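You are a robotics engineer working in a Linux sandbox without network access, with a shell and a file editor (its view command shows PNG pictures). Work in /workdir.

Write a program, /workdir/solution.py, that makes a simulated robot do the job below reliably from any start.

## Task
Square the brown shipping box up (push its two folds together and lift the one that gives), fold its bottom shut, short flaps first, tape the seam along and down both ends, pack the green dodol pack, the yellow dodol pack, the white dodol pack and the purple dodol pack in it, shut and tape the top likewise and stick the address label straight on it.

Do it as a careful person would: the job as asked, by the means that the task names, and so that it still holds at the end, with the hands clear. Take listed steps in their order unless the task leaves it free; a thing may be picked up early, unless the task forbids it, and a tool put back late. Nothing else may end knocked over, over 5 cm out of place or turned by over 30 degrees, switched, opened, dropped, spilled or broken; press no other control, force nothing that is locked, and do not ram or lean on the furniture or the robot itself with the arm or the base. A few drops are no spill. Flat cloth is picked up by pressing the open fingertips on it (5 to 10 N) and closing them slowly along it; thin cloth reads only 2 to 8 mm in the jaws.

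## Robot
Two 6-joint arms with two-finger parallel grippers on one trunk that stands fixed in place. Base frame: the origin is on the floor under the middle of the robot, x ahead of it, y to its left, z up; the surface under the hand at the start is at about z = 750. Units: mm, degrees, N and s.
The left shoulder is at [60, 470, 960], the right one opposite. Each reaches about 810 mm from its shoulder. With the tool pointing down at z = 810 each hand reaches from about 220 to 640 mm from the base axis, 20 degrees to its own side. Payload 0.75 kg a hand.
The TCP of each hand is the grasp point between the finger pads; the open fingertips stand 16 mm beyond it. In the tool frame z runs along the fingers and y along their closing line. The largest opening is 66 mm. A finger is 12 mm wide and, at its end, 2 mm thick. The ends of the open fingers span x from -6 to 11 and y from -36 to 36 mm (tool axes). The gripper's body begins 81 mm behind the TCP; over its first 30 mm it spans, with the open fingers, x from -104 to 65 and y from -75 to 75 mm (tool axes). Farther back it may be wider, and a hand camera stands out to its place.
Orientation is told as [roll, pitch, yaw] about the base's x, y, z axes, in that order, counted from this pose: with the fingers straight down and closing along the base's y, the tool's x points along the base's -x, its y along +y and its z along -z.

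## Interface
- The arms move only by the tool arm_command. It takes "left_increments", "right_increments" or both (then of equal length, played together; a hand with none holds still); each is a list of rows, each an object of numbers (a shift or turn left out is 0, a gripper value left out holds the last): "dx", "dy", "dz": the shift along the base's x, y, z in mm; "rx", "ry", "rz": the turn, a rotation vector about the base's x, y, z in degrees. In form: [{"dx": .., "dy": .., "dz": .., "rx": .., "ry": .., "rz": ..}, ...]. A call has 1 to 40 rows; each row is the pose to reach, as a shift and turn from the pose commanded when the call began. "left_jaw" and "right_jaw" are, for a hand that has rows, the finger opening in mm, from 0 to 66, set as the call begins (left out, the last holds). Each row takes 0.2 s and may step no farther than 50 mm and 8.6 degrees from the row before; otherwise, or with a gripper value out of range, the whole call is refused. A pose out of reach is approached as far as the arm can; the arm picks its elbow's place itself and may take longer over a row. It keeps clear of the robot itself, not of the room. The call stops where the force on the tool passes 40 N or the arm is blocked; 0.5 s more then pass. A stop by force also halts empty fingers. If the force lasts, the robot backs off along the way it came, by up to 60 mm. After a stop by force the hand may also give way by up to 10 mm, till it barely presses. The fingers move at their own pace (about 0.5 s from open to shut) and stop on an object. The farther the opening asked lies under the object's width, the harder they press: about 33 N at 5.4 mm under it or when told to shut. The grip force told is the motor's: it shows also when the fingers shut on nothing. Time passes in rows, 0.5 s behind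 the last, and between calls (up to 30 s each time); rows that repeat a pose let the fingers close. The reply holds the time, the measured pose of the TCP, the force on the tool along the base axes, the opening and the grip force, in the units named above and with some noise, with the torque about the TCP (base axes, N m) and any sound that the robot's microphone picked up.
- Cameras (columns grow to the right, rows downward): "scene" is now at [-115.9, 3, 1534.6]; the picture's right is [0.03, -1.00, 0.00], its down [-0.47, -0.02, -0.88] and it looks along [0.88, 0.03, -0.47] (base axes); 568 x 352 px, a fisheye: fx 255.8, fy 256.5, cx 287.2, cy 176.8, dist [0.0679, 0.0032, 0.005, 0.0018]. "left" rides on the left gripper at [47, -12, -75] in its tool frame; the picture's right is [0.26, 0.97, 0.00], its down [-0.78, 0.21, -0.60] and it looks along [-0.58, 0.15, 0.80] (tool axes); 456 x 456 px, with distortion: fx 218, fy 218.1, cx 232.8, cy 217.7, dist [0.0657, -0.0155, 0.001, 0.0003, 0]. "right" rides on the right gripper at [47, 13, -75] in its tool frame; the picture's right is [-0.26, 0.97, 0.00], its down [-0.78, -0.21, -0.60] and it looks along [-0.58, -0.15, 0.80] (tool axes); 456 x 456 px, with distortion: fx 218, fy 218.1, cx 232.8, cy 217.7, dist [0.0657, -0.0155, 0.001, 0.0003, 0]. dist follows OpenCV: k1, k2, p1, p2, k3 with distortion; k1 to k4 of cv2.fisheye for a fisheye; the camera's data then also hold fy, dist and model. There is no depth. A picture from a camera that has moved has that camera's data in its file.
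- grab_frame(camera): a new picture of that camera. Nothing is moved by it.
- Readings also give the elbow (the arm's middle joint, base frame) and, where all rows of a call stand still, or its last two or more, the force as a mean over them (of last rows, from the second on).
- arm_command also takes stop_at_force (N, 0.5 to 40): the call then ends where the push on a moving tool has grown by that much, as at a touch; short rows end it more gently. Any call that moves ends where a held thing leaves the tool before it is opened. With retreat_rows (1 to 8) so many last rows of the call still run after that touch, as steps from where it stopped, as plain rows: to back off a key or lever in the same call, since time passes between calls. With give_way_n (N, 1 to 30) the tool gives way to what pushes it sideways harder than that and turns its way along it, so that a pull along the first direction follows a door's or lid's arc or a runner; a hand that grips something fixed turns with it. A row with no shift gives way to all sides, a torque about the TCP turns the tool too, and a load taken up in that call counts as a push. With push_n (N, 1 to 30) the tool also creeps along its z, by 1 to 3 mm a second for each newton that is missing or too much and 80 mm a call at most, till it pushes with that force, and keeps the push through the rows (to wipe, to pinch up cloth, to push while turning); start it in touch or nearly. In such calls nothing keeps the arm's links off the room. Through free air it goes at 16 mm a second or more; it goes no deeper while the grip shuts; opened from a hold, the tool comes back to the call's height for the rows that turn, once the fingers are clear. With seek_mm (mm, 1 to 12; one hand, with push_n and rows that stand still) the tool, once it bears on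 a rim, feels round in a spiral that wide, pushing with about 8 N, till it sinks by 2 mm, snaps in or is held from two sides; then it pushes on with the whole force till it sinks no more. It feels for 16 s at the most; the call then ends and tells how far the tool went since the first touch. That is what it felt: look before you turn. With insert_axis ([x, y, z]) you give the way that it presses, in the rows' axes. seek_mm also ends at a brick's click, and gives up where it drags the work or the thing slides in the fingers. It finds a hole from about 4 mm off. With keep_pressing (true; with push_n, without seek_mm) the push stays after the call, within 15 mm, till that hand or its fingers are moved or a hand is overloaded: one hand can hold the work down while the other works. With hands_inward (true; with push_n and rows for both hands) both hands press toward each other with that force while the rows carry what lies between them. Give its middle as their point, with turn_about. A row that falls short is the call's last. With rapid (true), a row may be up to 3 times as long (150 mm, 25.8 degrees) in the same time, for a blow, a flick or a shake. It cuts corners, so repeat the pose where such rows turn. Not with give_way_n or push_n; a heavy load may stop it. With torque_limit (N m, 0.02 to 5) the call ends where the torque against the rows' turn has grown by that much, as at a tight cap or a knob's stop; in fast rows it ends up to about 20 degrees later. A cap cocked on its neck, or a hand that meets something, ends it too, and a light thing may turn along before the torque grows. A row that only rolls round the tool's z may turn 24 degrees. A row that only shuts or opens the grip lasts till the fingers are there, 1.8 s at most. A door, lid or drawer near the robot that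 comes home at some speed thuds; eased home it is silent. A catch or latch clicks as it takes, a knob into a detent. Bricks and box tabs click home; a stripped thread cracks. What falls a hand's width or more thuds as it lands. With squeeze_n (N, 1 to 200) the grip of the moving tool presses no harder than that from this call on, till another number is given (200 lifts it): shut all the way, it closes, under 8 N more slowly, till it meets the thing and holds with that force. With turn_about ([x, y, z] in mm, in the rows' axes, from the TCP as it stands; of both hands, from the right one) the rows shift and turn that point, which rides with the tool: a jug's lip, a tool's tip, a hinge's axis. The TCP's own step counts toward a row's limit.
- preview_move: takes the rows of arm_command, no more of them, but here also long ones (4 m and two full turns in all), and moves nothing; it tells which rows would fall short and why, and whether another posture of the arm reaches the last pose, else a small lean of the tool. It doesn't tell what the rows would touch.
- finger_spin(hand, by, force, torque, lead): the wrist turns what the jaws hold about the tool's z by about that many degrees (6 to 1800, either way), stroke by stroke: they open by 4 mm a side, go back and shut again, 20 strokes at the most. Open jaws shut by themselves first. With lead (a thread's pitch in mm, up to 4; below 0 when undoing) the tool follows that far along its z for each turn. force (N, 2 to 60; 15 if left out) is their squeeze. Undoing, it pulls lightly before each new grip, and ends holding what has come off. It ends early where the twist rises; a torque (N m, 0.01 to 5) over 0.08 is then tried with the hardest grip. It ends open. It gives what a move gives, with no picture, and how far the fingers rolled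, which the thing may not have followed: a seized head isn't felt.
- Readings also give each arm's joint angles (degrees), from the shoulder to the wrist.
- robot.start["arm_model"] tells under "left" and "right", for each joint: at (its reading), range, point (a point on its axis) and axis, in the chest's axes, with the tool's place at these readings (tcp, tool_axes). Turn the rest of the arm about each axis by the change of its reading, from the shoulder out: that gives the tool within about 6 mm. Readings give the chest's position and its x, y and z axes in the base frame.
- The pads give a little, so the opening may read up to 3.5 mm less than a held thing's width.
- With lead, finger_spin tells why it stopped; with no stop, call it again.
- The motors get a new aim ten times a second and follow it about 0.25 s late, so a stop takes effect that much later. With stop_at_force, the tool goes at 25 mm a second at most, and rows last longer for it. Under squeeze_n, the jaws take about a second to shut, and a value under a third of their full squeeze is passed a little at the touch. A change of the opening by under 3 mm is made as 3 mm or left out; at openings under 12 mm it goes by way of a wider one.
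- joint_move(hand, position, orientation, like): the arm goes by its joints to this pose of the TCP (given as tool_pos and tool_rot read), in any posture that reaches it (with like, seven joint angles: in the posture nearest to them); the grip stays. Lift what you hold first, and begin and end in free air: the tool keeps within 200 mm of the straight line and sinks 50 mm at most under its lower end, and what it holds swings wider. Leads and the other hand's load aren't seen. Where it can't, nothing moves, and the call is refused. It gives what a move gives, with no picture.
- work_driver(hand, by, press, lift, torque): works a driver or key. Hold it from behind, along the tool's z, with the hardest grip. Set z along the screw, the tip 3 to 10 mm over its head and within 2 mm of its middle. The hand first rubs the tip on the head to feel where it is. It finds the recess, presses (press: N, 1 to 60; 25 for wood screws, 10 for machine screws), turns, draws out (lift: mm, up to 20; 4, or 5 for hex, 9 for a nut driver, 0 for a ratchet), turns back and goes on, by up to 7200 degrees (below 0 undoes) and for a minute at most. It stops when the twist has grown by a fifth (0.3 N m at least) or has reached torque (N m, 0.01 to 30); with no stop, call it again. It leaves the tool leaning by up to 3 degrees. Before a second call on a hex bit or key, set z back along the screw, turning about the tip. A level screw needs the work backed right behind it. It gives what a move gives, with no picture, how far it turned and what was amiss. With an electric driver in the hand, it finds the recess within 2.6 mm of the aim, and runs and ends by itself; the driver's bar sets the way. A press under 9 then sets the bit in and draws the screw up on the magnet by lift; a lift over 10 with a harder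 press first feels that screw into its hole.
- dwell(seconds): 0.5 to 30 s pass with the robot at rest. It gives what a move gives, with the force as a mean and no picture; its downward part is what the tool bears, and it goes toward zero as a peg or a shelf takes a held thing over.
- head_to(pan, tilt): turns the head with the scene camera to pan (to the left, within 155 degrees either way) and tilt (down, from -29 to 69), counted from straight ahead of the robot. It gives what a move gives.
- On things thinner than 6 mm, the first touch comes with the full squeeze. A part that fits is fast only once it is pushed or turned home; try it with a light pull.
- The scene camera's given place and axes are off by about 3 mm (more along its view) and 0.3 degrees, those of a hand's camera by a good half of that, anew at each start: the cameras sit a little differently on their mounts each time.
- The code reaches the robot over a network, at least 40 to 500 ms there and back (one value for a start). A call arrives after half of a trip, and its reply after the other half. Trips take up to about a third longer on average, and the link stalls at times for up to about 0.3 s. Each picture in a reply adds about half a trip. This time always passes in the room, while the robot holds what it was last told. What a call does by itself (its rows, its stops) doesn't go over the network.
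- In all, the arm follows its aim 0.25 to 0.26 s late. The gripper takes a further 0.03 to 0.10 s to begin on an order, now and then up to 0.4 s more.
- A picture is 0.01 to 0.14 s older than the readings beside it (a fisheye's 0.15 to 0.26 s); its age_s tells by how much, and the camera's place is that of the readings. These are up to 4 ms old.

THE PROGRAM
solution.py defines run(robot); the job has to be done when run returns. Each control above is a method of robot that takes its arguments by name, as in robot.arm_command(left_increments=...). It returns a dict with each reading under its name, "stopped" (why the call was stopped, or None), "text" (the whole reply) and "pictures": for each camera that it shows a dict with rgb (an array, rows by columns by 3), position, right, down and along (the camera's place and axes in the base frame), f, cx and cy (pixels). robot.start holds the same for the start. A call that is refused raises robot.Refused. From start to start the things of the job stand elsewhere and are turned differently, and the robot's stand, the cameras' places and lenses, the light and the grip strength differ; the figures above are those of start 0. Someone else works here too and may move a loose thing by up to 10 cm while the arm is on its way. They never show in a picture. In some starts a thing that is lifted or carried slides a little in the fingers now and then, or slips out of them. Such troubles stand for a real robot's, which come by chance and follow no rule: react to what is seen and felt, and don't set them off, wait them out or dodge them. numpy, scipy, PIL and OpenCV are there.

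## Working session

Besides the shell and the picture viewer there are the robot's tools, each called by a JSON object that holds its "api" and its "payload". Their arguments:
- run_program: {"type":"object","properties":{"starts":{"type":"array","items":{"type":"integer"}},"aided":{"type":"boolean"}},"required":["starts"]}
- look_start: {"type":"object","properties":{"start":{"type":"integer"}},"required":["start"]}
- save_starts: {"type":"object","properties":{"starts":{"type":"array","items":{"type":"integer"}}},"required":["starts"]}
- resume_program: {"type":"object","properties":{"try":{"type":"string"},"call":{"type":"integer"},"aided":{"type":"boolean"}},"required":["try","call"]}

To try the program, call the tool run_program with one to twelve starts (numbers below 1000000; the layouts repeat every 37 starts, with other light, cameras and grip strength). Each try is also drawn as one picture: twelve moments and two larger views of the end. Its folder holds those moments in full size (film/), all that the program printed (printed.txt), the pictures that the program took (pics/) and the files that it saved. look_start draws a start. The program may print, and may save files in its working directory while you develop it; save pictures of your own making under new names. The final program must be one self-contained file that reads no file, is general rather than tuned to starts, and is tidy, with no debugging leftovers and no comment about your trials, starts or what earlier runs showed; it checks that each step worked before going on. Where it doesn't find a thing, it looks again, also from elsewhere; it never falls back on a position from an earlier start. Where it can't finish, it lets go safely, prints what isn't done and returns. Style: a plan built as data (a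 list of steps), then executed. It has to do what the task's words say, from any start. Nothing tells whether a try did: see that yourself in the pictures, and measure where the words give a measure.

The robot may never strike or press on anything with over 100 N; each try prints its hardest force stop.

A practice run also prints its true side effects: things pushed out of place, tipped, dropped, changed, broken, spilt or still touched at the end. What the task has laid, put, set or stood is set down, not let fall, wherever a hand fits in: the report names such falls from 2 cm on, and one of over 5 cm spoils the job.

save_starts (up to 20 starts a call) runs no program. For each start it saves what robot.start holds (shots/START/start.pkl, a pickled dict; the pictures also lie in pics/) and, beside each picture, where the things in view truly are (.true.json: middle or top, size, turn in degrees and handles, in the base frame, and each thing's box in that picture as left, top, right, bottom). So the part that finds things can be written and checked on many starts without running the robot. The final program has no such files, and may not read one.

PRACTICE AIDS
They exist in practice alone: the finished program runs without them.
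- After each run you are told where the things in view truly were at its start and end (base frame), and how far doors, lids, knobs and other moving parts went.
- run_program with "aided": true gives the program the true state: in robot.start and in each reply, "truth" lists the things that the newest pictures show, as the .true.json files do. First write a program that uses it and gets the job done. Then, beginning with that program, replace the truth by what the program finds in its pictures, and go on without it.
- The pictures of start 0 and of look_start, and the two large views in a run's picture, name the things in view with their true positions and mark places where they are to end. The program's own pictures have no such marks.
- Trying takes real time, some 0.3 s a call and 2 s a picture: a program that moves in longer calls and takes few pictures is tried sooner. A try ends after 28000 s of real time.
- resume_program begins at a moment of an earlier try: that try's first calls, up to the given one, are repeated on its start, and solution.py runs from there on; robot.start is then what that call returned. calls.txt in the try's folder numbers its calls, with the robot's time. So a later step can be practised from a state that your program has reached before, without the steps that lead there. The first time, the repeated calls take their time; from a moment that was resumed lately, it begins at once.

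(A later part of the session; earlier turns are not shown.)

```bash
cd /workdir && cat prog/50_world.py
```

```text
# ---------------------------------------------------------------- what the robot knows of the bench

WHOLE_BENCH, WHOLE_DECK, BENCH_DEPTH = (vec(490, -150, BENCH_Z), 560.0), (vec(0, 0, DECK_Z), 360.0), 460.0
MAP_PITCH = 3.0
BENCH_MAP = np.stack(np.meshgrid(np.arange(180, 740, MAP_PITCH), np.arange(-750, 500, MAP_PITCH), BENCH_Z,
                                 indexing="ij"), -1)[:, :, 0]
HEAD = {"pan": -12, "tilt": 52}
YAWS = dict({colour: np.arange(0, 180, 15) for colour in PACK_COLOURS},
            feeder=np.arange(-60, 61, 12), gun=np.arange(-180, 180, 12))


class World(Body):
    """The robot with its cameras, and where it last saw the things."""

    def __init__(self, robot):
        super().__init__(robot)
        start = {camera: View(picture) for camera, picture in robot.start["pictures"].items()}
        self.gains = {camera: view.gains for camera, view in start.items()}
        self.in_tool = {hand: inv(self[hand].read_T) @ start[hand].T for hand in SIDE}
        self.head_mount = np.eye(4)
        self.box, self.box_may_be, self.places, self.shapes, self.guns_place = None, [], {}, dict(SHAPES), None
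        self.attempt, self.taped = 0, None
        self.near_edge, self.bare, self.bench, self.walls, self.station = None, None, BENCH, STAND, None

    @property
    def room(self):
        return self.walls + self.bench

    @property
    def bounds(self):
        """The room for work in which the fingertips may touch the bench."""
        return self.walls + BENCH.grown(-12)

    @property
    def caution(self):
        """Every other new try asks for room and reach to spare, so that it does not just repeat the last one."""
        return 0 if self.attempt % 2 else min(3 * self.attempt, 12)

    def look(self, camera):
        view = View(self.robot.grab_frame(camera=camera)["pictures"][camera], self.gains[camera])
        self.gains[camera], view.camera, view.given = view.gains, camera, view.T
        if camera in SIDE:
            view.read_q = self[camera].solve_reading(view.given @ inv(self.in_tool[camera]), self[camera].read_q)
        self.place_camera(view)
        view.hidden = (view.covered(self["left"].solids() + self["right"].solids()) > 0.1).astype(np.float32)
        return view

    def place_camera(self, view):
        if view.camera in SIDE:
            arm = self[view.camera]
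            view.T = arm.tool(view.read_q + arm.offsets) @ self.in_tool[arm.hand] @ arm.mount
        else:
            view.T = view.given @ self.head_mount

    def things(self, *but):
        """The solids of all things that stand on the bench, but for the named ones."""
        solids = self.box.solids() if self.box and "box" not in but else NOTHING
        for name, place in self.places.items():
            if name not in but + (self["left"].holds, self["right"].holds):
                solids = solids + self.shapes[name].at(place)
        return solids

    def go_to(self, hand, goal):
        arm, other = self[hand], self[OTHER[hand]]
        if arm.clearance([goal], arm.points(), other.solids()) < 6:
            if other.push.any() or other.holds:
                raise Failed("the hands are in each other's way")
            self.rest(other.hand)
        self.travel(hand, goal, self.things() + self.room)

    def rest(self, *hands):
        for hand in hands:
            if np.abs(self[hand].aim_q - REST).max() > 5:
                self.go_to(hand, REST)

    def viewpoint(self, hand, target, distance, side=None):
        """The nearest posture from which a hand's camera looks down on a point; from that side, if one is given."""
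        arm, found = self[hand], []
        tilts, side = ((25, 40, 55), arm.shoulder - target) if side is None else ((42, 52, 32), side)
        obstacles = self.things() + self.room + self[OTHER[hand]].solids()
        for tilt, aside, roll in itertools.product(tilts, (0, -25, 25, -50, 50), (0, 60, -60, 120, -120, 180)):
            eye = target + lean(atan(side[1], side[0]) + aside, 180 - tilt) * distance
            for q in arm.postures(camera_pose(arm, eye, target, roll)):
                if joint_margin(q) > 6 and arm.clearance([q], arm.points(), obstacles) > 26:
                    found.append((15 * tilts.index(tilt) + abs(aside) / 2 + np.abs(q - arm.q).sum() / 8, q))
        if not found:
            raise Failed(f"the {hand} camera cannot get a view of {target.round()}")
        return min(found, key=lambda pair: pair[0])[1]

    def look_at(self, hand, *where):
        self.go_to(hand, self.viewpoint(hand, *where))
        return self.look(hand)

    def viewings(self, near, views):
        """The given pictures; then one with the free arms out of the way; then one from a hand."""
        yield views or [self.look("scene")]
        free = [hand for hand in SIDE if not self[hand].push.any()]
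        self.rest(*free)
        yield [self.look("scene")]
        for hand in sorted(free, key=lambda h: norm(self[h].shoulder - near))[:1]:
            yield [self.look_at(hand, near, 380)]

    def seek(self, name, guesses, views):
        """Finds a thing near its last place, else anywhere. A guess is a shape, its looseness, last place and yaws.

        Gives the number of the guess that fits best, the place and the changes of its creases.
        """
        last = guesses[0][2]
        anywhere = [WHOLE_BENCH] + [WHOLE_DECK] * (name in PACK_COLOURS)
        # Paper looks much like the white pack, so that is first sought among the other packs.
        if name == "white" and last is None:
            anywhere.insert(0, (np.mean([self.places[c][:3, 3] for c in PACK_COLOURS if c != name], 0), 240.0))
        areas = anywhere if last is None else [None]
        for views in self.viewings(WHOLE_BENCH[0] if last is None else last[:3, 3], views):
            for area in areas:
                found = [locate(views, shaped, loose, area or (place[:3, 3], 130.0), yaws, self.things(name), self.room)
                         for shaped, loose, place, yaws in guesses]
                best = int(np.argmax([score for score, *_ in found]))
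                if found[best][0]:
                    return best, *found[best][1:]
            areas = [None] * (last is not None) + anywhere
        raise Failed(f"cannot find the {name}")

    def find(self, name, *views, like=()):
        """Finds a thing in its last shape, or in one of the given ones."""
        shapes = list(like) or [self.shapes[name]]
        guesses = [(lambda _, shape=shape: shape, np.zeros(0), self.places.get(name), YAWS[name]) for shape in shapes]
        best, self.places[name], _ = self.seek(name, guesses, views)
        self.shapes[name] = shapes[best]

    def in_place(self, name, view):
        """Whether a pack, flat or on its side, still lies where it was last seen."""
        place, known = self.places[name], view.covered(self.things(name))
        found = [option for stance in (np.eye(4), ON_ITS_SIDE)
                 for option in search(view, SHAPES[name].at(stance), place[:3, 3], 60,
                                      yaw_of(place) + np.arange(-40, 41, 8), known, self.room)]
        score, T = max(found, key=lambda option: option[0], default=(0, place))
        off = inv(place) @ T
        return score > 0.35 and (np.abs([*off[:2, 3], wrap(yaw_of(off), 180)]) < (20, 12, 12)).all()

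    def find_box(self, *views, like=()):
        """Finds the box as it was last, or like one of the given ones, and measures its loose creases."""
        boxes = list(like) or [self.box]
        guesses = [(lambda change, box=box: box.bent(change).shape(), box.looseness, box.place,
                    np.arange(-45, 46, 9) + (-90 if box.place is None else yaw_of(box.place))) for box in boxes]
        best, place, change = self.seek("box", guesses, views)
        self.box = boxes[best].bent(change).but(place=place)
        return self.box

    def find_in_hand(self, hand, *views):
        """Measures how a held thing has slid and pivoted between the fingers."""
        arm, found = self[hand], []
        for doubt, guess in ((0, np.zeros(6)), (0.05, vec(0, -8, 0, 0, 0, 6)), (0.05, vec(0, 8, 0, 0, 0, -6))):
            numbers, counts = fit_edges(views, lambda p: arm.held.at(arm.T @ small_move(p)), guess,
                                        (1.5, 8, 1.5, 5, 1, 5), self.things() + self.room, (12, 8, 4, 2))
            found.append((counts[:, 1].sum() / max(counts[:, 0].sum(), 30) - doubt, numbers))
        fit, numbers = max(found, key=lambda option: option[0])
        if fit < 0.3:
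            raise Failed(f"cannot see how the {arm.holds} lies in the hand")
        arm.hold(arm.holds, small_move(numbers) @ arm.in_hand)

    def follow_box(self):
        """Measures how far the box has shifted under the held gun, if enough of it shows."""
        arm, box = self["right"], self.box

        def model(p):
            return arm.held.at(arm.T @ small_move(p[:6])) + box.shape().at(slid(box.place, p[6:]))

        numbers, counts = fit_edges([self.look("scene"), self.look("right")], model, np.zeros(9),
                                    (4, 6, 4, 3, 2, 3, 5, 5, 2), self.things("box") + self.room, (12, 8, 4, 2))
        if (counts[:, 1] >= np.maximum(0.3 * counts[:, 0], (20, 0))).all():
            box.place = slid(box.place, numbers[6:])

    def handy(self, paths, opening, name):
        """A hand that has room and reach for one of these paths."""
        for needed, hand in itertools.product((15, 4), ("right", "left")):
            if self[hand].best_path(paths, hand_points(opening), self.things(name) + self.bounds, needed):
                return hand
        raise Failed(f"neither hand has room and reach at the {name}")

    def approach(self, hand, paths, opening=None, but="box", also=NOTHING):
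        """Takes a hand to the start of the best path, unless it is near there, and gives that path."""
        arm = self[hand]
        points = hand_points(arm.opening if opening is None else opening)
        found = arm.best_path(paths, points, self.things(but) + self.bounds + also, 1)
        if not found:
            raise Failed(f"the {hand} hand has no room or no reach at the {but}")
        path, q = found
        if opening is not None and abs(arm.opening - opening) > 2:
            self.grip(hand, opening)
        if gap(arm.aim, arm.tool(q))[0] > 18 or np.abs(q - arm.aim_q).max() > 25:
            self.go_to(hand, q)
        return path

    def place_of(self, name):
        return self.box.place if name == "box" else self.places[name]

    def reach(self, name, paths_for, openings):
        """Approaches a thing with one or both hands and looks again from there, till it is where it was last seen."""
        stayed = False
        for _ in range(7):
            paths = {hand: self.approach(hand, paths_for(hand), opening, name) for hand, opening in openings.items()}
            if stayed:
                return paths
            before, views = self.place_of(name), [self.look(hand) for hand in openings]
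            if name == "box":
                self.find_box(self.look("scene"), *views)
            else:
                self.find(name, *views)
            stayed = alike(before, self.place_of(name), 8, 4)
        raise Failed(f"cannot keep track of the {name}")

    def find_bench(self, view):
        """Maps where the bench is bare, or bears one of the known things, and finds its near edge."""
        known = cv2.dilate(view.covered(self.things()), np.ones((5, 5)))
        blue, known = (sample(image, view.project(BENCH_MAP)) > 0.5 for image in (view.likeness("bench"), known))
        if blue.mean() < 0.1:
            raise Failed("cannot see the bench")
        x, y = BENCH_MAP[..., 0], BENCH_MAP[..., 1]
        self.near_edge, left_edge = x[blue.mean(1) > 0.25].min(), y[:, blue.mean(0) > 0.2].max()
        bare = cv2.medianBlur(np.uint8(blue | known), 5) * (x > self.near_edge) * (y < left_edge)
        self.bare = cv2.distanceTransform(bare, cv2.DIST_L2, 5) * MAP_PITCH
        self.bench = block("bench", (self.near_edge, -1500, 700), (1200, left_edge, BENCH_Z))
        self.walls = STAND + block("wall", (self.near_edge + BENCH_DEPTH, -1500, 700), (1200, 900, 1100))

    def bare_round(self, points):
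        """How far round each point the bench is free of unknown things."""
        return sample(self.bare, (points - BENCH_MAP[0, 0])[..., 1::-1] / MAP_PITCH)


def survey(world):
    """Takes the arms out of the way and finds all things."""
    world.call("head_to", **HEAD)
    for hand in SIDE:
        world.swing(hand, world[hand].q)
        world.travel(hand, REST, world.room + block("unknown", (220, -900, 700), (800, 600, 840)))
    view = world.look("scene")
    world.find_bench(view)
    world.find_box(view, like=[Box("lying", None, square=2.0)])
    for name in ("feeder", "gun", "green", "purple", "yellow", "white"):
        world.find(name, view)


def calibration_postures(world, arm, count):
    """Postures as unlike each other as can be from which a hand's camera sees the flat box."""
    rng, found, target = np.random.default_rng(1), [], world.box.place[:3, 3]
    obstacles, points = world.things() + world.room, hand_points(WIDE_OPEN)
    for _ in range(1500):
        eye = rng.uniform((200, -120, 950), (600, 420, 1200)) * (1, SIDE[arm.hand], 1)
        if 290 < norm(eye - target) < 600 and unit(eye - target)[2] > 0.5:
            found += [q for q in arm.postures(camera_pose(arm, eye, target, rng.uniform(-180, 180)))[:1]
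                      if joint_margin(q) > 8 and q[4] > 20 and abs(q[3]) < 110
                      and arm.clearance([q], points, obstacles) > 55]
    chosen = found[:1]
    while 0 < len(chosen) < count:
        chosen.append(max(found, key=lambda q: min(norm((q - c) * (2, 2, 2, 1, 1.5, 0.5)) for c in chosen)))
    return sorted(chosen, key=lambda q: q[5])


def fit_calibration(world, views):
    """Fits the arms' errors, the cameras' mounts and the things' places to the outlines in all pictures."""
    shapes = [world.box.shape()] + [world.shapes[name] for name in world.places]
    places = [world.box.place] + list(world.places.values())
    arm_spread = [1, 1, 1, 1.5, 1.5, 1.5] + [2.5] * 3 + [0.17, 0.17, 0.17, 1.7, 1.7, 3.5]
    spread = np.r_[0.3, 0.3, 0.3, 3, 3, 6, arm_spread * 2, [10, 10, 2] * len(places)]

    def cameras(numbers):
        world.head_mount = small_move(numbers[:6])
        for arm, own in zip(world.arms.values(), numbers[6:36].reshape(2, -1)):
            arm.adjust(own[:6], own[6:9], small_move(own[9:]))
        for view in views:
            world.place_camera(view)

    def moved(numbers):
        return [slid(place, own) for place, own in zip(places, numbers[36:].reshape(-1, 3))]

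    def model(numbers):
        return sum((shape.at(place) for shape, place in zip(shapes, moved(numbers))), NOTHING)

    numbers, _ = fit_edges(views, lambda p: shapes[0].at(moved(p)[0]), np.zeros(39), spread[:39],
                           world.things("box") + world.bench, (40, 20, 10, 5), cameras)
    numbers, counts = fit_edges(views, model, np.zeros(len(spread)), spread, world.bench, (6, 3, 1.5), cameras,
                                np.r_[numbers, np.tile(numbers[36:], len(places) - 1)])
    world.box.place, *others = moved(numbers)
    world.places = dict(zip(world.places, others))
    return counts[:, 1] / np.maximum(counts[:, 0], 1)


def calibrate(world):
    """Measures how far the arms and cameras truly lie from their readings."""
    world.rest(*SIDE)
    views = [world.look("scene")]
    world.find_box(*views)
    for hand in SIDE:
        for q in calibration_postures(world, world[hand], 8):
            world.go_to(hand, q)
            views.append(world.look(hand))
        world.rest(hand)
    views.append(world.look("scene"))
    fits = fit_calibration(world, views)
    if np.sort(fits)[2] < 0.5 or min(fits[0], fits[-1]) < 0.6:
        raise Failed("the pictures of the flat box do not agree")
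    world.find_bench(views[-1])
```

```bash
cd /workdir && python3 - <<'E'
from PIL import Image
ims=[Image.open(f'runs/109_start58/pics/{n}.png').convert('RGB') for n in ('803_scene','806_right','797_scene','799_right')]
W=Image.new('RGB',(1136+456,704+456))
W.paste(ims[0].resize((1136,704),Image.LANCZOS),(0,0)); W.paste(ims[1],(1136,0)); W.paste(ims[3],(1136,456)); W.paste(ims[2],(0,704))
W.save('v/a.png')
E
cat prog/40_view.py
```

```text
# ---------------------------------------------------------------- pictures

BENCH_RGB = vec(95, 135, 168)
# Hue, its tolerance, and the ranges of saturation and brightness, once the bench's blue is made BENCH_RGB.
COLOURS = {"bench": (-127, 35, (0.2, 9), (25, 999)), "card": (60, 28, (0.1, 0.85), (35, 999)),
           "tape": (58, 18, (0.3, 9), (20, 999)), "red": (26, 18, (0.35, 9), (25, 999)),
           "green": (148, 40, (0.25, 9), (25, 999)), "yellow": (86, 17, (0.26, 9), (45, 999)),
           "purple": (-56, 35, (0.25, 9), (25, 999)), "white": (0, 999, (-9, 0.26), (135, 999)),
           "slate": (0, 999, (-9, 0.27), (-99, 128)), "black": (0, 999, (-9, 0.3), (-99, 85)),
           "deck": (0, 999, (-9, 0.27), (-99, 165))}


def between(values, low, high, soft):
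    return np.clip(np.minimum(values - low, high - values) / soft + 0.5, 0, 1)


def sample(image, pixels):
    """The image's values between its pixels."""
    flat = np.clip(pixels, -9, 9999).reshape(-1, 2).astype(np.float32)
    grid = np.resize(flat, (len(flat) // 1000 + 1, 1000, 2))
    values = cv2.remap(image, grid[..., 0], grid[..., 1], cv2.INTER_LINEAR, borderMode=cv2.BORDER_REPLICATE)
    return values.reshape((-1,) + image.shape[2:])[:len(flat)].reshape(pixels.shape[:-1] + image.shape[2:])


class View:
    """A picture with the lens and the pose (camera to base) it was taken with."""

    def __init__(self, picture, gains=np.ones(3)):
        axes = np.column_stack([picture["right"], picture["down"], picture["along"]])
        self.T = pose(Rotation.from_matrix(axes).as_matrix(), picture["position"])
        self.f, self.c = vec(picture["f"], picture["fy"]), vec(picture["cx"], picture["cy"])
        self.dist, self.fisheye = np.asarray(picture["dist"], float), picture["model"] == "fisheye"
        rgb = cv2.GaussianBlur(np.asarray(picture["rgb"], np.float32), (0, 0), 0.6)
        blue = rgb[(rgb[..., 2] > 1.35 * rgb[..., 0]) & (rgb[..., 1] > 1.15 * rgb[..., 0]) & (rgb[..., 2] > 60)]
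        self.gains = BENCH_RGB / np.median(blue, 0) if len(blue) > 6000 else gains
        self.rgb = rgb * self.gains.astype(np.float32)
        # What is overexposed has no colour of its own.
        burnt = np.clip((rgb.min(-1, keepdims=True) - 215) / 30, 0, 1)
        r, g, b = np.moveaxis(self.rgb * (1 - burnt) + 255 * burnt, -1, 0)
        self.brightness = (r + g + b) / 3
        self.hue = np.degrees(np.arctan2((r + g) / 2 - b, r - g))
        self.saturation = np.hypot((r + g) / 2 - b, r - g) / (self.brightness + 15)
        self.hidden = np.zeros(r.shape, np.float32)
        self.maps = {}

    @property
    def eye(self):
        return self.T[:3, 3]

    def likeness(self, colour):
        """For each pixel, from 0 to 1: does it have this colour?"""
        if colour not in self.maps:
            hue, tolerance, saturation, brightness = COLOURS[colour]
            self.maps[colour] = (between(wrap(self.hue - hue), -tolerance, tolerance, 12)
                                 * between(self.saturation, *saturation, 0.12)
                                 * between(self.brightness, *brightness, 30))
        return self.maps[colour]

    def project(self, points):
        """Where points show; far outside the picture if they are behind the camera."""
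        x, y, z = np.moveaxis(apply(inv(self.T), points), -1, 0)
        k = self.dist
        if self.fisheye:
            r = np.hypot(x, y) + 1e-9
            t = np.arctan2(r, z)
            s = t * (1 + k[0] * t ** 2 + k[1] * t ** 4 + k[2] * t ** 6 + k[3] * t ** 8) / r
            u, v = x * s, y * s
        else:
            x, y = x / np.maximum(z, 1e-3), y / np.maximum(z, 1e-3)
            r2 = np.minimum(x * x + y * y, 3.0)
            s = 1 + k[0] * r2 + k[1] * r2 ** 2 + k[4] * r2 ** 3
            u = x * s + 2 * k[2] * x * y + k[3] * (r2 + 2 * x * x)
            v = y * s + k[2] * (r2 + 2 * y * y) + 2 * k[3] * x * y
        return np.stack([u, v], -1) * self.f + self.c

    def rays(self, pixels):
        """Unit directions, in the base frame, that these pixels look along."""
        K = np.array([[self.f[0], 0, self.c[0]], [0, self.f[1], self.c[1]], [0, 0, 1]])
        undistort = cv2.fisheye.undistortPoints if self.fisheye else cv2.undistortPoints
        xy = undistort(np.reshape(pixels, (-1, 1, 2)).astype(float), K, self.dist).reshape(-1, 2)
        d = np.c_[xy, np.ones(len(xy))] @ self.T[:3, :3].T
        return d / np.linalg.norm(d, axis=1, keepdims=True)

    def shows(self, pixels, border=3):
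        """Whether these pixels are in the picture and free of the robot."""
        size = np.array(self.hidden.shape[::-1])
        return ((pixels >= border) & (pixels < size - 1 - border)).all(-1) & (sample(self.hidden, pixels) < 0.5)

    def covered(self, solids):
        """A coarse mask of the part of the picture that these solids cover."""
        rows, columns = self.hidden.shape
        grid = np.stack(np.meshgrid(np.arange(1.5, columns, 4), np.arange(1.5, rows, 4)), -1)
        mask = np.isfinite(solids.hits(self.eye, self.rays(grid))).any(1).reshape(grid.shape[:2])
        return cv2.resize(mask.astype(np.float32), (columns, rows), interpolation=cv2.INTER_LINEAR)


def tape_shows(view, lid, points):
    """Whether, at all these points in the lid's frame, a strip stands out from the card on both sides of it."""
    across = np.add.outer((0, -40, 40), range(-6, 7, 2))[..., None] * Y
    pixels = view.project(apply(lid, points[:, None, None] + across))
    colours = np.ma.array(np.log(sample(view.rgb, pixels) + 5), mask=np.repeat(~view.shows(pixels)[..., None], 3, -1))
    strip, *flanks = np.moveaxis(np.ma.median(colours, axis=2), 1, 0)
    change = np.ma.array([strip - flank for flank in flanks])
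    contrast = ((change - 0.6 * change.mean(-1, keepdims=True)) ** 2).sum(-1).min(0) ** 0.5
    return bool((contrast.filled(0) > 0.065).all())


def share_of(view, colour, points):
    """What part of these points, as far as they show, has this colour."""
    pixels = view.project(points)
    shown = view.shows(pixels)
    return sample(view.likeness(colour), pixels)[shown].sum() / max(shown.sum(), len(points) / 4)


def camera_pose(arm, eye, target, roll):
    """The tool pose whose camera stands at `eye` and has `target` in the part of its picture free of the fingers."""
    z = unit(target - eye)
    y = unit(cross(z, cross(unit(target - arm.shoulder + 150 * UP), z) + 0.3 * cross(UP, z)))
    R = np.column_stack([cross(y, z), y, z]) @ rot(UP, roll) @ rot(X, -20)
    return pose(R, eye) @ inv(CAMERA_IN_TOOL[arm.hand])


# ---------------------------------------------------------------- finding known shapes in pictures

def search(view, solids, middle, radius, yaws, known, room):
    """Level poses near `middle` in which a thing explains the picture's colours, with their scores, the best first.

    `known` masks what other things cover.
    """
    points = solids.points(40)
    height, size = points[:, 2].mean(), np.linalg.norm(points - UP * points[:, 2].mean(), axis=1).max()
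    pitch, ground = max(2.5, size / 32, radius / 140), "deck" if middle[2] > DECK_Z - 1 else "bench"

    def grid(half):
        steps = np.arange(-math.ceil(half / pitch), math.ceil(half / pitch) + 1) * pitch
        return middle + np.stack(np.meshgrid(steps, steps, height, indexing="ij"), -1)[:, :, 0]

    plane, patch = grid(radius + 1.5 * size), grid(1.5 * size)
    pixels = view.project(plane)
    free = view.shows(pixels) * (1 - sample(known, pixels))
    colours = [colour for colour in dict.fromkeys(solids.colours) if colour in COLOURS]
    maps = {c: ((sample(view.likeness(c), pixels) - 0.35) * free).astype(np.float32) for c in colours + [ground]}
    scores = []
    for yaw in yaws:
        depth = solids.at(level(*middle, yaw)).hits(view.eye, (patch - view.eye).reshape(-1, 3))
        seen = np.where(np.isfinite(depth.min(1)), np.array(solids.colours)[depth.argmin(1)], "")
        seen = seen.reshape(patch.shape[:2])
        inside = (seen != "").astype(np.float32)
        ring = cv2.dilate(inside, np.ones((7, 7))) - inside
        inside, ring = inside / inside.sum(), ring / ring.sum()
        scores.append(cv2.filter2D(maps[ground], -1, 0.4 * ring - inside) + sum(
            cv2.filter2D(maps[c], -1, inside * (seen == c) - 0.6 * ring / len(colours)) for c in colours))
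    score, turn = np.max(scores, 0), np.argmax(scores, 0)
    allowed = np.linalg.norm(plane[..., :2] - middle[:2], axis=-1) <= radius
    allowed[allowed] = np.abs(room.distance(plane[allowed] - height * UP)) < 12
    found = []
    while allowed.any() and len(found) < 5:
        best = np.unravel_index(np.argmax(np.where(allowed, score, -9)), score.shape)
        found.append((score[best], level(*plane[best][:2], middle[2], yaws[turn[best]])))
        allowed &= np.linalg.norm(plane - plane[best], axis=-1) > size
    return found


def edge_samples(solids, view):
    """Places along all edges, a few pixels apart: which solid, where on it, and the way the edge runs."""
    index, local, run = [], [], []
    for i, size in enumerate(solids.sizes):
        pitch = max(2.0, norm(solids.middles[i] - view.eye) / view.f[0] * (2.0 if view.fisheye else 6.0))
        lines = [(axis, np.insert(signs, axis, 0.0)) for axis in range(3)
                 for signs in itertools.product((-1.0, 1.0), repeat=2)]
        if solids.rounds[i]:
            eye = (view.eye - solids.middles[i]) @ solids.axes[i]
            grazing = [atan(eye[1], eye[0]) + s * acos(size[0] / math.hypot(eye[0], eye[1])) for s in (-1, 1)]
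            lines = [(2, vec(cos(a), sin(a), 0)) for a in grazing]
            a = np.linspace(0, 2 * math.pi, math.ceil(2 * math.pi * size[0] / pitch), endpoint=False)
            for end in (-1, 1):
                local.append(np.c_[np.cos(a), np.sin(a), np.full(len(a), end)])
                run.append(np.c_[-np.sin(a), np.cos(a), 0 * a])
        for axis, centre in lines:
            count = int(2 * size[axis] / pitch)
            local.append(centre + np.outer((np.arange(count) + 0.5) / max(count, 1) * 2 - 1, np.eye(3)[axis]))
            run.append(np.tile(np.eye(3)[axis], (count, 1)))
        index += [i] * (sum(map(len, local)) - len(index))
    return np.array(index), np.concatenate(local), np.einsum("nij,nj->ni", solids.axes[index], np.concatenate(run))


def outline(view, solids, others):
    """The edge samples at which the picture should change colour, their outward normals and both colours."""
    index, local, run = edge_samples(solids, view)
    points = solids.place(index, local)
    pixels = view.project(points)
    normals = (view.project(points + run) - pixels) @ ((0, -1), (1, 0))
    normals /= np.linalg.norm(normals, axis=1, keepdims=True) + 1e-9
    keep = view.shows(pixels + 3 * normals) & view.shows(pixels - 3 * normals)
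    index, local, points, pixels, normals = (a[keep] for a in (index, local, points, pixels, normals))
    if not len(index):
        return index, local, pixels, normals, index, index
    scene = solids + others
    names = np.array(scene.colours + ["other"])
    depth = scene.hits(view.eye, view.rays(pixels + normals * vec(-2.5, -0.2, 0, 0.2, 2.5)[:, None, None]))
    depth = np.c_[depth, np.full(len(depth), 1e6)].reshape(5, len(index), -1)
    first = names[depth.argmin(-1)]
    own = np.array(solids.colours)[index]
    keep = ((first[0] == first[1]) & (first[3] == first[4]) & ((first[1] == own) != (first[3] == own))
            & (depth[2].min(-1) > np.linalg.norm(points - view.eye, axis=1) - 3))
    flipped = first[3] == own
    normals[flipped] *= -1
    return tuple(a[keep] for a in (index, local, pixels, normals, own, np.where(flipped, first[1], first[3])))


def match_edges(view, pixels, normals, inner, outer, reach):
    """How far along each normal the expected change of colour lies, and how clear it is (0 where there is none)."""
    steps = np.arange(-reach - 3, reach + 3.1, 0.5)
    lines = pixels[:, None] + normals[:, None] * steps[:, None]
    rgb = sample(view.rgb, lines)
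    slope = np.linalg.norm(rgb[:, 2:] - rgb[:, :-2], axis=-1)[:, 4:-4]
    inside, outside = np.zeros(lines.shape[:2]), np.zeros(lines.shape[:2])
    for own, beyond in set(zip(inner, outer)):
        if own in COLOURS and beyond != "robot":
            rows = (inner == own) & (outer == beyond)
            inside[rows] = sample(view.likeness(own), lines[rows])
            outside[rows] = sample(view.likeness(beyond), lines[rows]) if beyond in COLOURS else 0.5 - inside[rows] / 2
            if beyond in ("bench", "deck"):
                inside[rows] = np.maximum(inside[rows], 0.4 - outside[rows])
    fit = (inside[:, :-12] + inside[:, 2:-10]) * (outside[:, 10:-2] + outside[:, 12:]) / 4 * view.shows(lines[:, 6:-6])
    before, at, after = slope[:, :-2], slope[:, 1:-1], slope[:, 2:]
    clarity = fit * (at >= before) * (at > after) * at / (at + 12) * (at > 5)
    rows, best = np.arange(len(pixels)), (clarity * (1 - 0.4 * np.abs(steps[6:-6]) / reach)).argmax(1)
    peak = (before - after)[rows, best] / np.minimum((before - 2 * at + after)[rows, best], -1e-6) / 4
    return steps[6:-6][best] + np.clip(peak, -0.25, 0.25), clarity[rows, best]


def fit_edges(views, model, guess, spread, others, reaches=(6, 3, 1.5), cameras=None, first=None):
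    """Fits the numbers of `model` to the pictures; `cameras` may set the views' poses from them too.

    Gives the numbers and, for each view, how many edge samples it should show and how many of them fit.
    """
    numbers, spread = np.array(guess if first is None else first, float), np.array(spread, float)

    def build(numbers):
        if cameras:
            cameras(numbers)
        return model(numbers)

    for reach in reaches:
        solids, matches = build(numbers), []
        for view in views:
            index, local, pixels, normals, inner, outer = outline(view, solids, others)
            shift, clarity = match_edges(view, pixels, normals, inner, outer, reach)
            telling = np.isin(inner, list(COLOURS)) & np.isin(outer, list(COLOURS))
            matches.append((view, index, local, pixels + normals * shift[:, None], normals, clarity, telling))

        def misses(numbers):
            solids = build(numbers)
            return [((view.project(solids.place(index, local)) - target) * normals).sum(1)
                    for view, index, local, target, normals, _, _ in matches]

        clarity = np.concatenate([match[5] for match in matches])
        miss = np.concatenate(misses(numbers))
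        slopes = np.array([np.concatenate(misses(numbers + 0.05 * e)) - miss for e in np.eye(len(numbers))]).T / 0.05
        change = np.zeros(len(numbers))
        for scale in np.geomspace(reach, max(0.4, reach / 4), 6):
            weights = 4 * clarity * (clarity > 0.08) / (1 + ((miss + slopes @ change) / scale) ** 2) ** 1.5
            change = -np.linalg.solve(slopes.T * weights @ slopes + np.diag(spread ** -2.0),
                                      slopes.T @ (weights * miss) + (numbers - guess) / spread ** 2)
        numbers = numbers + change
    return numbers, np.array([(match[6].sum(), ((np.abs(miss) < 1) & (match[5] > 0.08) & match[6]).sum())
                              for match, miss in zip(matches, misses(numbers))])


def colour_match(view, solids, others):
    """What part of a thing, as far as it shows, has the colours that it should have."""
    inside = np.array(list(itertools.product((-0.7, -0.25, 0.25, 0.7), repeat=3)))
    points = solids.place(np.arange(len(solids.sizes)).repeat(len(inside)), np.tile(inside, (len(solids.sizes), 1)))
    pixels, first = view.project(points), (solids + others).hits(view.eye, points - view.eye).argmin(1)
    seen = np.array(solids.colours + [""] * len(others.colours))[first]
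    shown = view.shows(pixels) & np.isin(seen, list(COLOURS))
    matching = sum(sample(view.likeness(c), pixels)[shown & (seen == c)].sum() for c in set(seen[shown]))
    return matching / max(shown.sum(), 8)


def surroundings_match(view, solids, others):
    """Along what part of a thing's outline the picture shows, just outside it, what is known to be there."""
    _, _, pixels, normals, _, beyond = outline(view, solids, others)
    return sum(sample(view.likeness(c), pixels + 3 * normals)[beyond == c].sum()
               for c in set(beyond) & set(COLOURS)) / max(len(beyond), 8)


def locate(views, shaped, loose, area, yaws, things, room):
    """How well and where a thing shows in the first view, refined in all of them; a score of 0 if it does not show.

    `shaped` gives its solids from the changes of its creases, which are as uncertain as `loose` says.
    """
    view, solids, found = views[0], shaped(0 * loose), [(0.0, None, None)]
    known, rough = view.covered(things), []
    for score, T in search(view, solids, *area, yaws, known, room):
        if score > 0.2:
            # Far from the middle of the area, the thing is seen from another side than was assumed.
            if norm(T[:3, 3] - area[0]) > 130:
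                T = search(view, solids, T[:3, 3], 25, yaws, known, room)[0][1]
            rough += search(view, solids, T[:3, 3], 25, yaw_of(T) + np.arange(-12, 13, 3), known, room)[:1]
    for score, T in rough:
        stayed = norm(T[:3, 3] - area[0]) < 20
        if score > (0.65 if len(loose) and not stayed else 0.33):
            spread = np.r_[10, 10, 10, loose]
            reaches = (6, 6, 4, 2, 1.5) if len(loose) else (4, 2, 1.5) if view.fisheye else (9, 4, 2)
            numbers, counts = fit_edges(views, lambda p: shaped(p[3:]).at(slid(T, p)), 0 * spread, spread,
                                        things + room, reaches)
            expected, fitting = counts.sum(0)
            T, change = slid(T, numbers), numbers[3:]
            needed = 0.4 if not len(loose) else 0.5 if stayed else 0.62
            placed = shaped(change).at(T)
            if fitting >= max(12, needed * expected) and (stayed or colour_match(view, placed, things) > 0.45):
                apart = 0.0 if len(loose) else surroundings_match(view, placed, things + room)
                found.append((score + fitting / expected + apart, T, change))
    return max(found, key=lambda option: option[0])
```

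View /workdir/v/a.png

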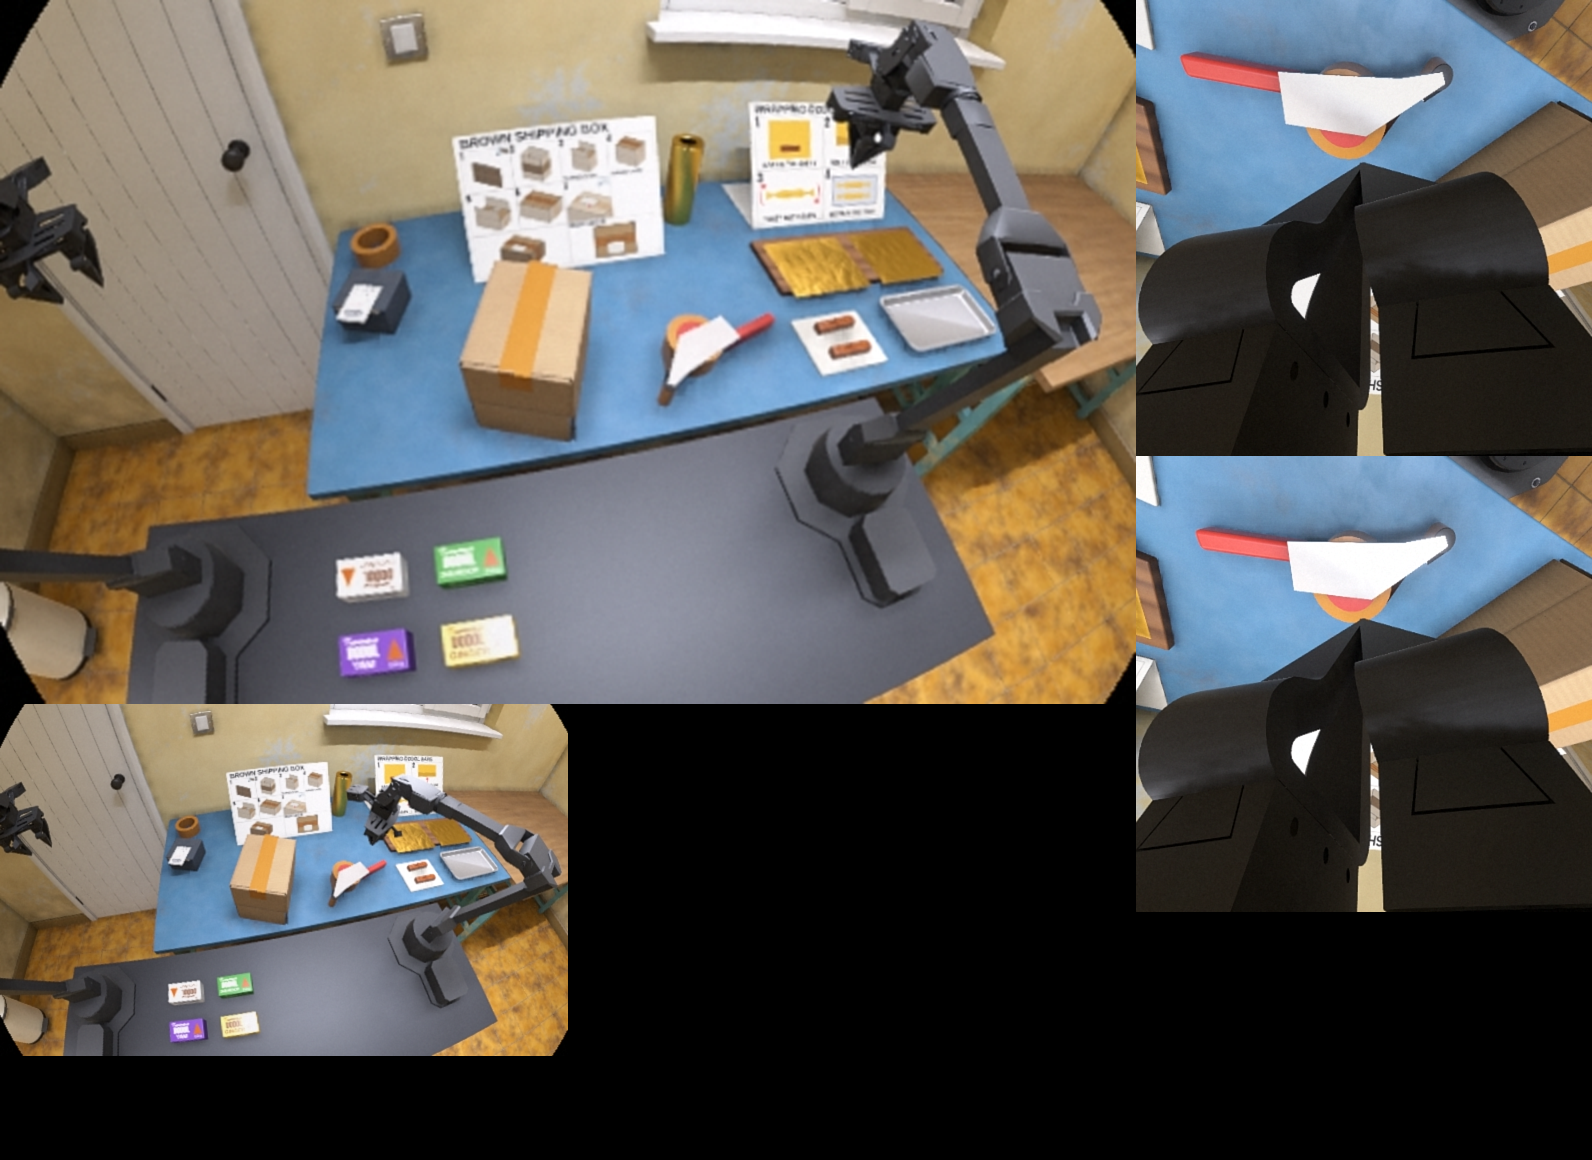

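```bash
cd /workdir && cat prog/20_shapes.py | sed -n 1,400p | grep -n -i -B1 -A3 "gun\|ROLL" | head -120; cat exp/gun.py; cat prog/96_devrun.py; grep -n "^def " prog/95_debug.py
```

```text
196-
197:# A pack, the feeder and the gun have their frames on the bench under their middles; x is along the long side of a
198:# pack, into the feeder from its label's side, and toward the gun's roller.
199-PACK_SIZE = vec(85, 48, 36)
200-PACK_TOP = block("", (-36, -18, 36), (36, 18, 36.1)).points(5)
201-ON_ITS_SIDE = pose(rot(X, 90), (0, PACK_SIZE[2] / 2, PACK_SIZE[1] / 2))
--
206-LABEL_ON_FEEDER = pose(None, (-37, 0, 75))
207:GUN = (cylinder("red", 35.5, 8, 36, 5, 55) + cylinder("tape", 35.5, 8, 54.5, 5, 53)
208-       + block("red", (-153, -28.8, 11), (-22, -7.2, 47)) + cylinder("black", 141, -50, 11, 4, 55)
209-       + block("steel", (-38, -38, 0), (130, 0, 3)) + block("steel", (85, -38, 0), (130, -22, 53)))
210:ROLLER, ROLL = vec(141, -50, 29), 1
211:GUN_STANCES = [GUN] + [GUN.at(pose(rot(Y, -pitch) @ rot(X, 90 * s), (0, 29 * s, height)))
212-                       for s, pitch, height in ((1, 6, 46), (-1, 21, 49), (-1, 4, 60), (-1, -12, 70))]
213-SHAPES = {colour: block(colour, PACK_SIZE * (-0.5, -0.5, 0), PACK_SIZE * (0.5, 0.5, 1)) for colour in PACK_COLOURS}
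214:SHAPES.update(feeder=FEEDER + LABEL.at(LABEL_ON_FEEDER), gun=GUN, label=LABEL)
215:MASSES = dict(dict.fromkeys(PACK_COLOURS, 0.15), gun=0.4)
216-
217-
def before(world):
    f = World.find
    def g(self, name, *a, **k):
        f(self, name, *a, **k)
        if name == "gun": print("  gun", len(RECORD) - 1, [s is self.shapes["gun"] for s in GUN_STANCES].index(True), self.places["gun"][:2, 3], round(yaw_of(self.places["gun"])))
    World.find = g
    take_stock(world); return_gun(world)


def run(robot):
    world = World(Recorder(robot))
    if STATE:
        load_state(world, STATE)
        for arm in world.arms.values(): arm.read(world.reply)
    look = World.find_box
    def find_box(self, *a, **k):
        try: return look(self, *a, **k)
        finally:
            if VERBOSE: print("   ", len(RECORD) - 1, box_report(self))
    World.find_box = find_box
    find = World.find
    def find_thing(self, name, *a, **k):
        find(self, name, *a, **k); T = self.places[name]; P = true_place(name)
        if VERBOSE and self.station is not None and P is not None and (norm(T[:2, 3] - P[:2, 3]) > 7 or abs(wrap(yaw_of(T) - yaw_of(P), 180)) > 3): print("   ", len(RECORD) - 1, name, place_error(T, P, 180))
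        return T
    World.find = find_thing
    slide_ = slide_box
    def slide_noted(w, goal, paths):
        if VERBOSE: print("    slide", list(paths), "to %.0f %.0f %.0f" % (*goal[:2, 3], yaw_of(goal)))
        slide_(w, goal, paths)
    globals()["slide_box"] = slide_noted
    in_hand = World.find_in_hand
    def find_in_hand(self, hand, *a):
        H = self[hand].in_hand; in_hand(self, hand, *a); D = self[hand].in_hand @ inv(H)
        if VERBOSE: print("   ", len(RECORD) - 1, "in hand", self[hand].holds, rotvec(D[:3, :3]), D[:3, 3])
    World.find_in_hand = find_in_hand
    depth_ = roller_depth; seen = [None]
    def noted_depth(w):
        d = depth_(w); t = true_box()
        if seen[0] != len(RECORD) and re.search(r"heard:.*rip", w.reply["text"]):
            seen[0] = len(RECORD); T = ""
            if t and "red tape gun" in TRUTH:
                lid = level(*t[0][:2, 3], t[0][2, 3] + 51.5, wrap(yaw_of(t[0]) + 26, 180) - 26); T = "T%.0f" % -apply(inv(lid) @ true_gun(w), (141, -48, 0))[2]
            print("[d%.0f%s]" % (d, T), end="")
        return d
    globals()["roller_depth"] = noted_depth
    in_place = World.in_place
    def noted_place(self, name, view):
        ok = in_place(self, name, view)
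        if not ok: print("[%d %s moved]" % (len(RECORD) - 1, name[0]), end="")
        return ok
    World.in_place = noted_place
    try:
        if "before" in globals(): before(world)
        for index, (task, *actions) in list(enumerate(PLAN))[FIRST:UPTO]:
            t = time.process_time(); world.box_may_be = []
            for attempt in range(TRIES):
                try:
                    world.attempt = attempt
                    if attempt: take_stock(world)
                    for action in actions: action(world)
                    break
                except Failed as e:
                    print("FAILED %d@%d" % (index, len(RECORD) - 1), re.sub(r"stopped in |the force on the tool passed its limit |[(;] ?the (readings|commanded).*", "", str(e)), *["%s" % f.name for f in traceback.extract_tb(e.__traceback__)[1:3]], said(world)); save_state(world, 80 + index); world.sounds.clear()
                    for c in ("scene", "left", "right"): world.look(c)
                    print("   ", box_report(world))
            else: return
            if VERBOSE: print(index, task, "call", len(RECORD) - 1, "t %.0f" % world.reply["time_s"], said(world))
            elif attempt or world.sounds or index == 15: print("%d@%d" % (index, len(RECORD) - 1), said(world), end="; ")
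            world.sounds.clear(); save_state(world, index + 1)
        if "after" in globals(): after(world)
    except Exception: traceback.print_exc(file=sys.stdout)
35:def true_place(name):
42:def true_box():
64:def place_error(A, B, period=360):
68:def box_report(world):
79:def save_state(world, index):
94:def load_state(world, path):
102:def true_gun(world):
112:def tell_roller(world):
119:def said(world):
```

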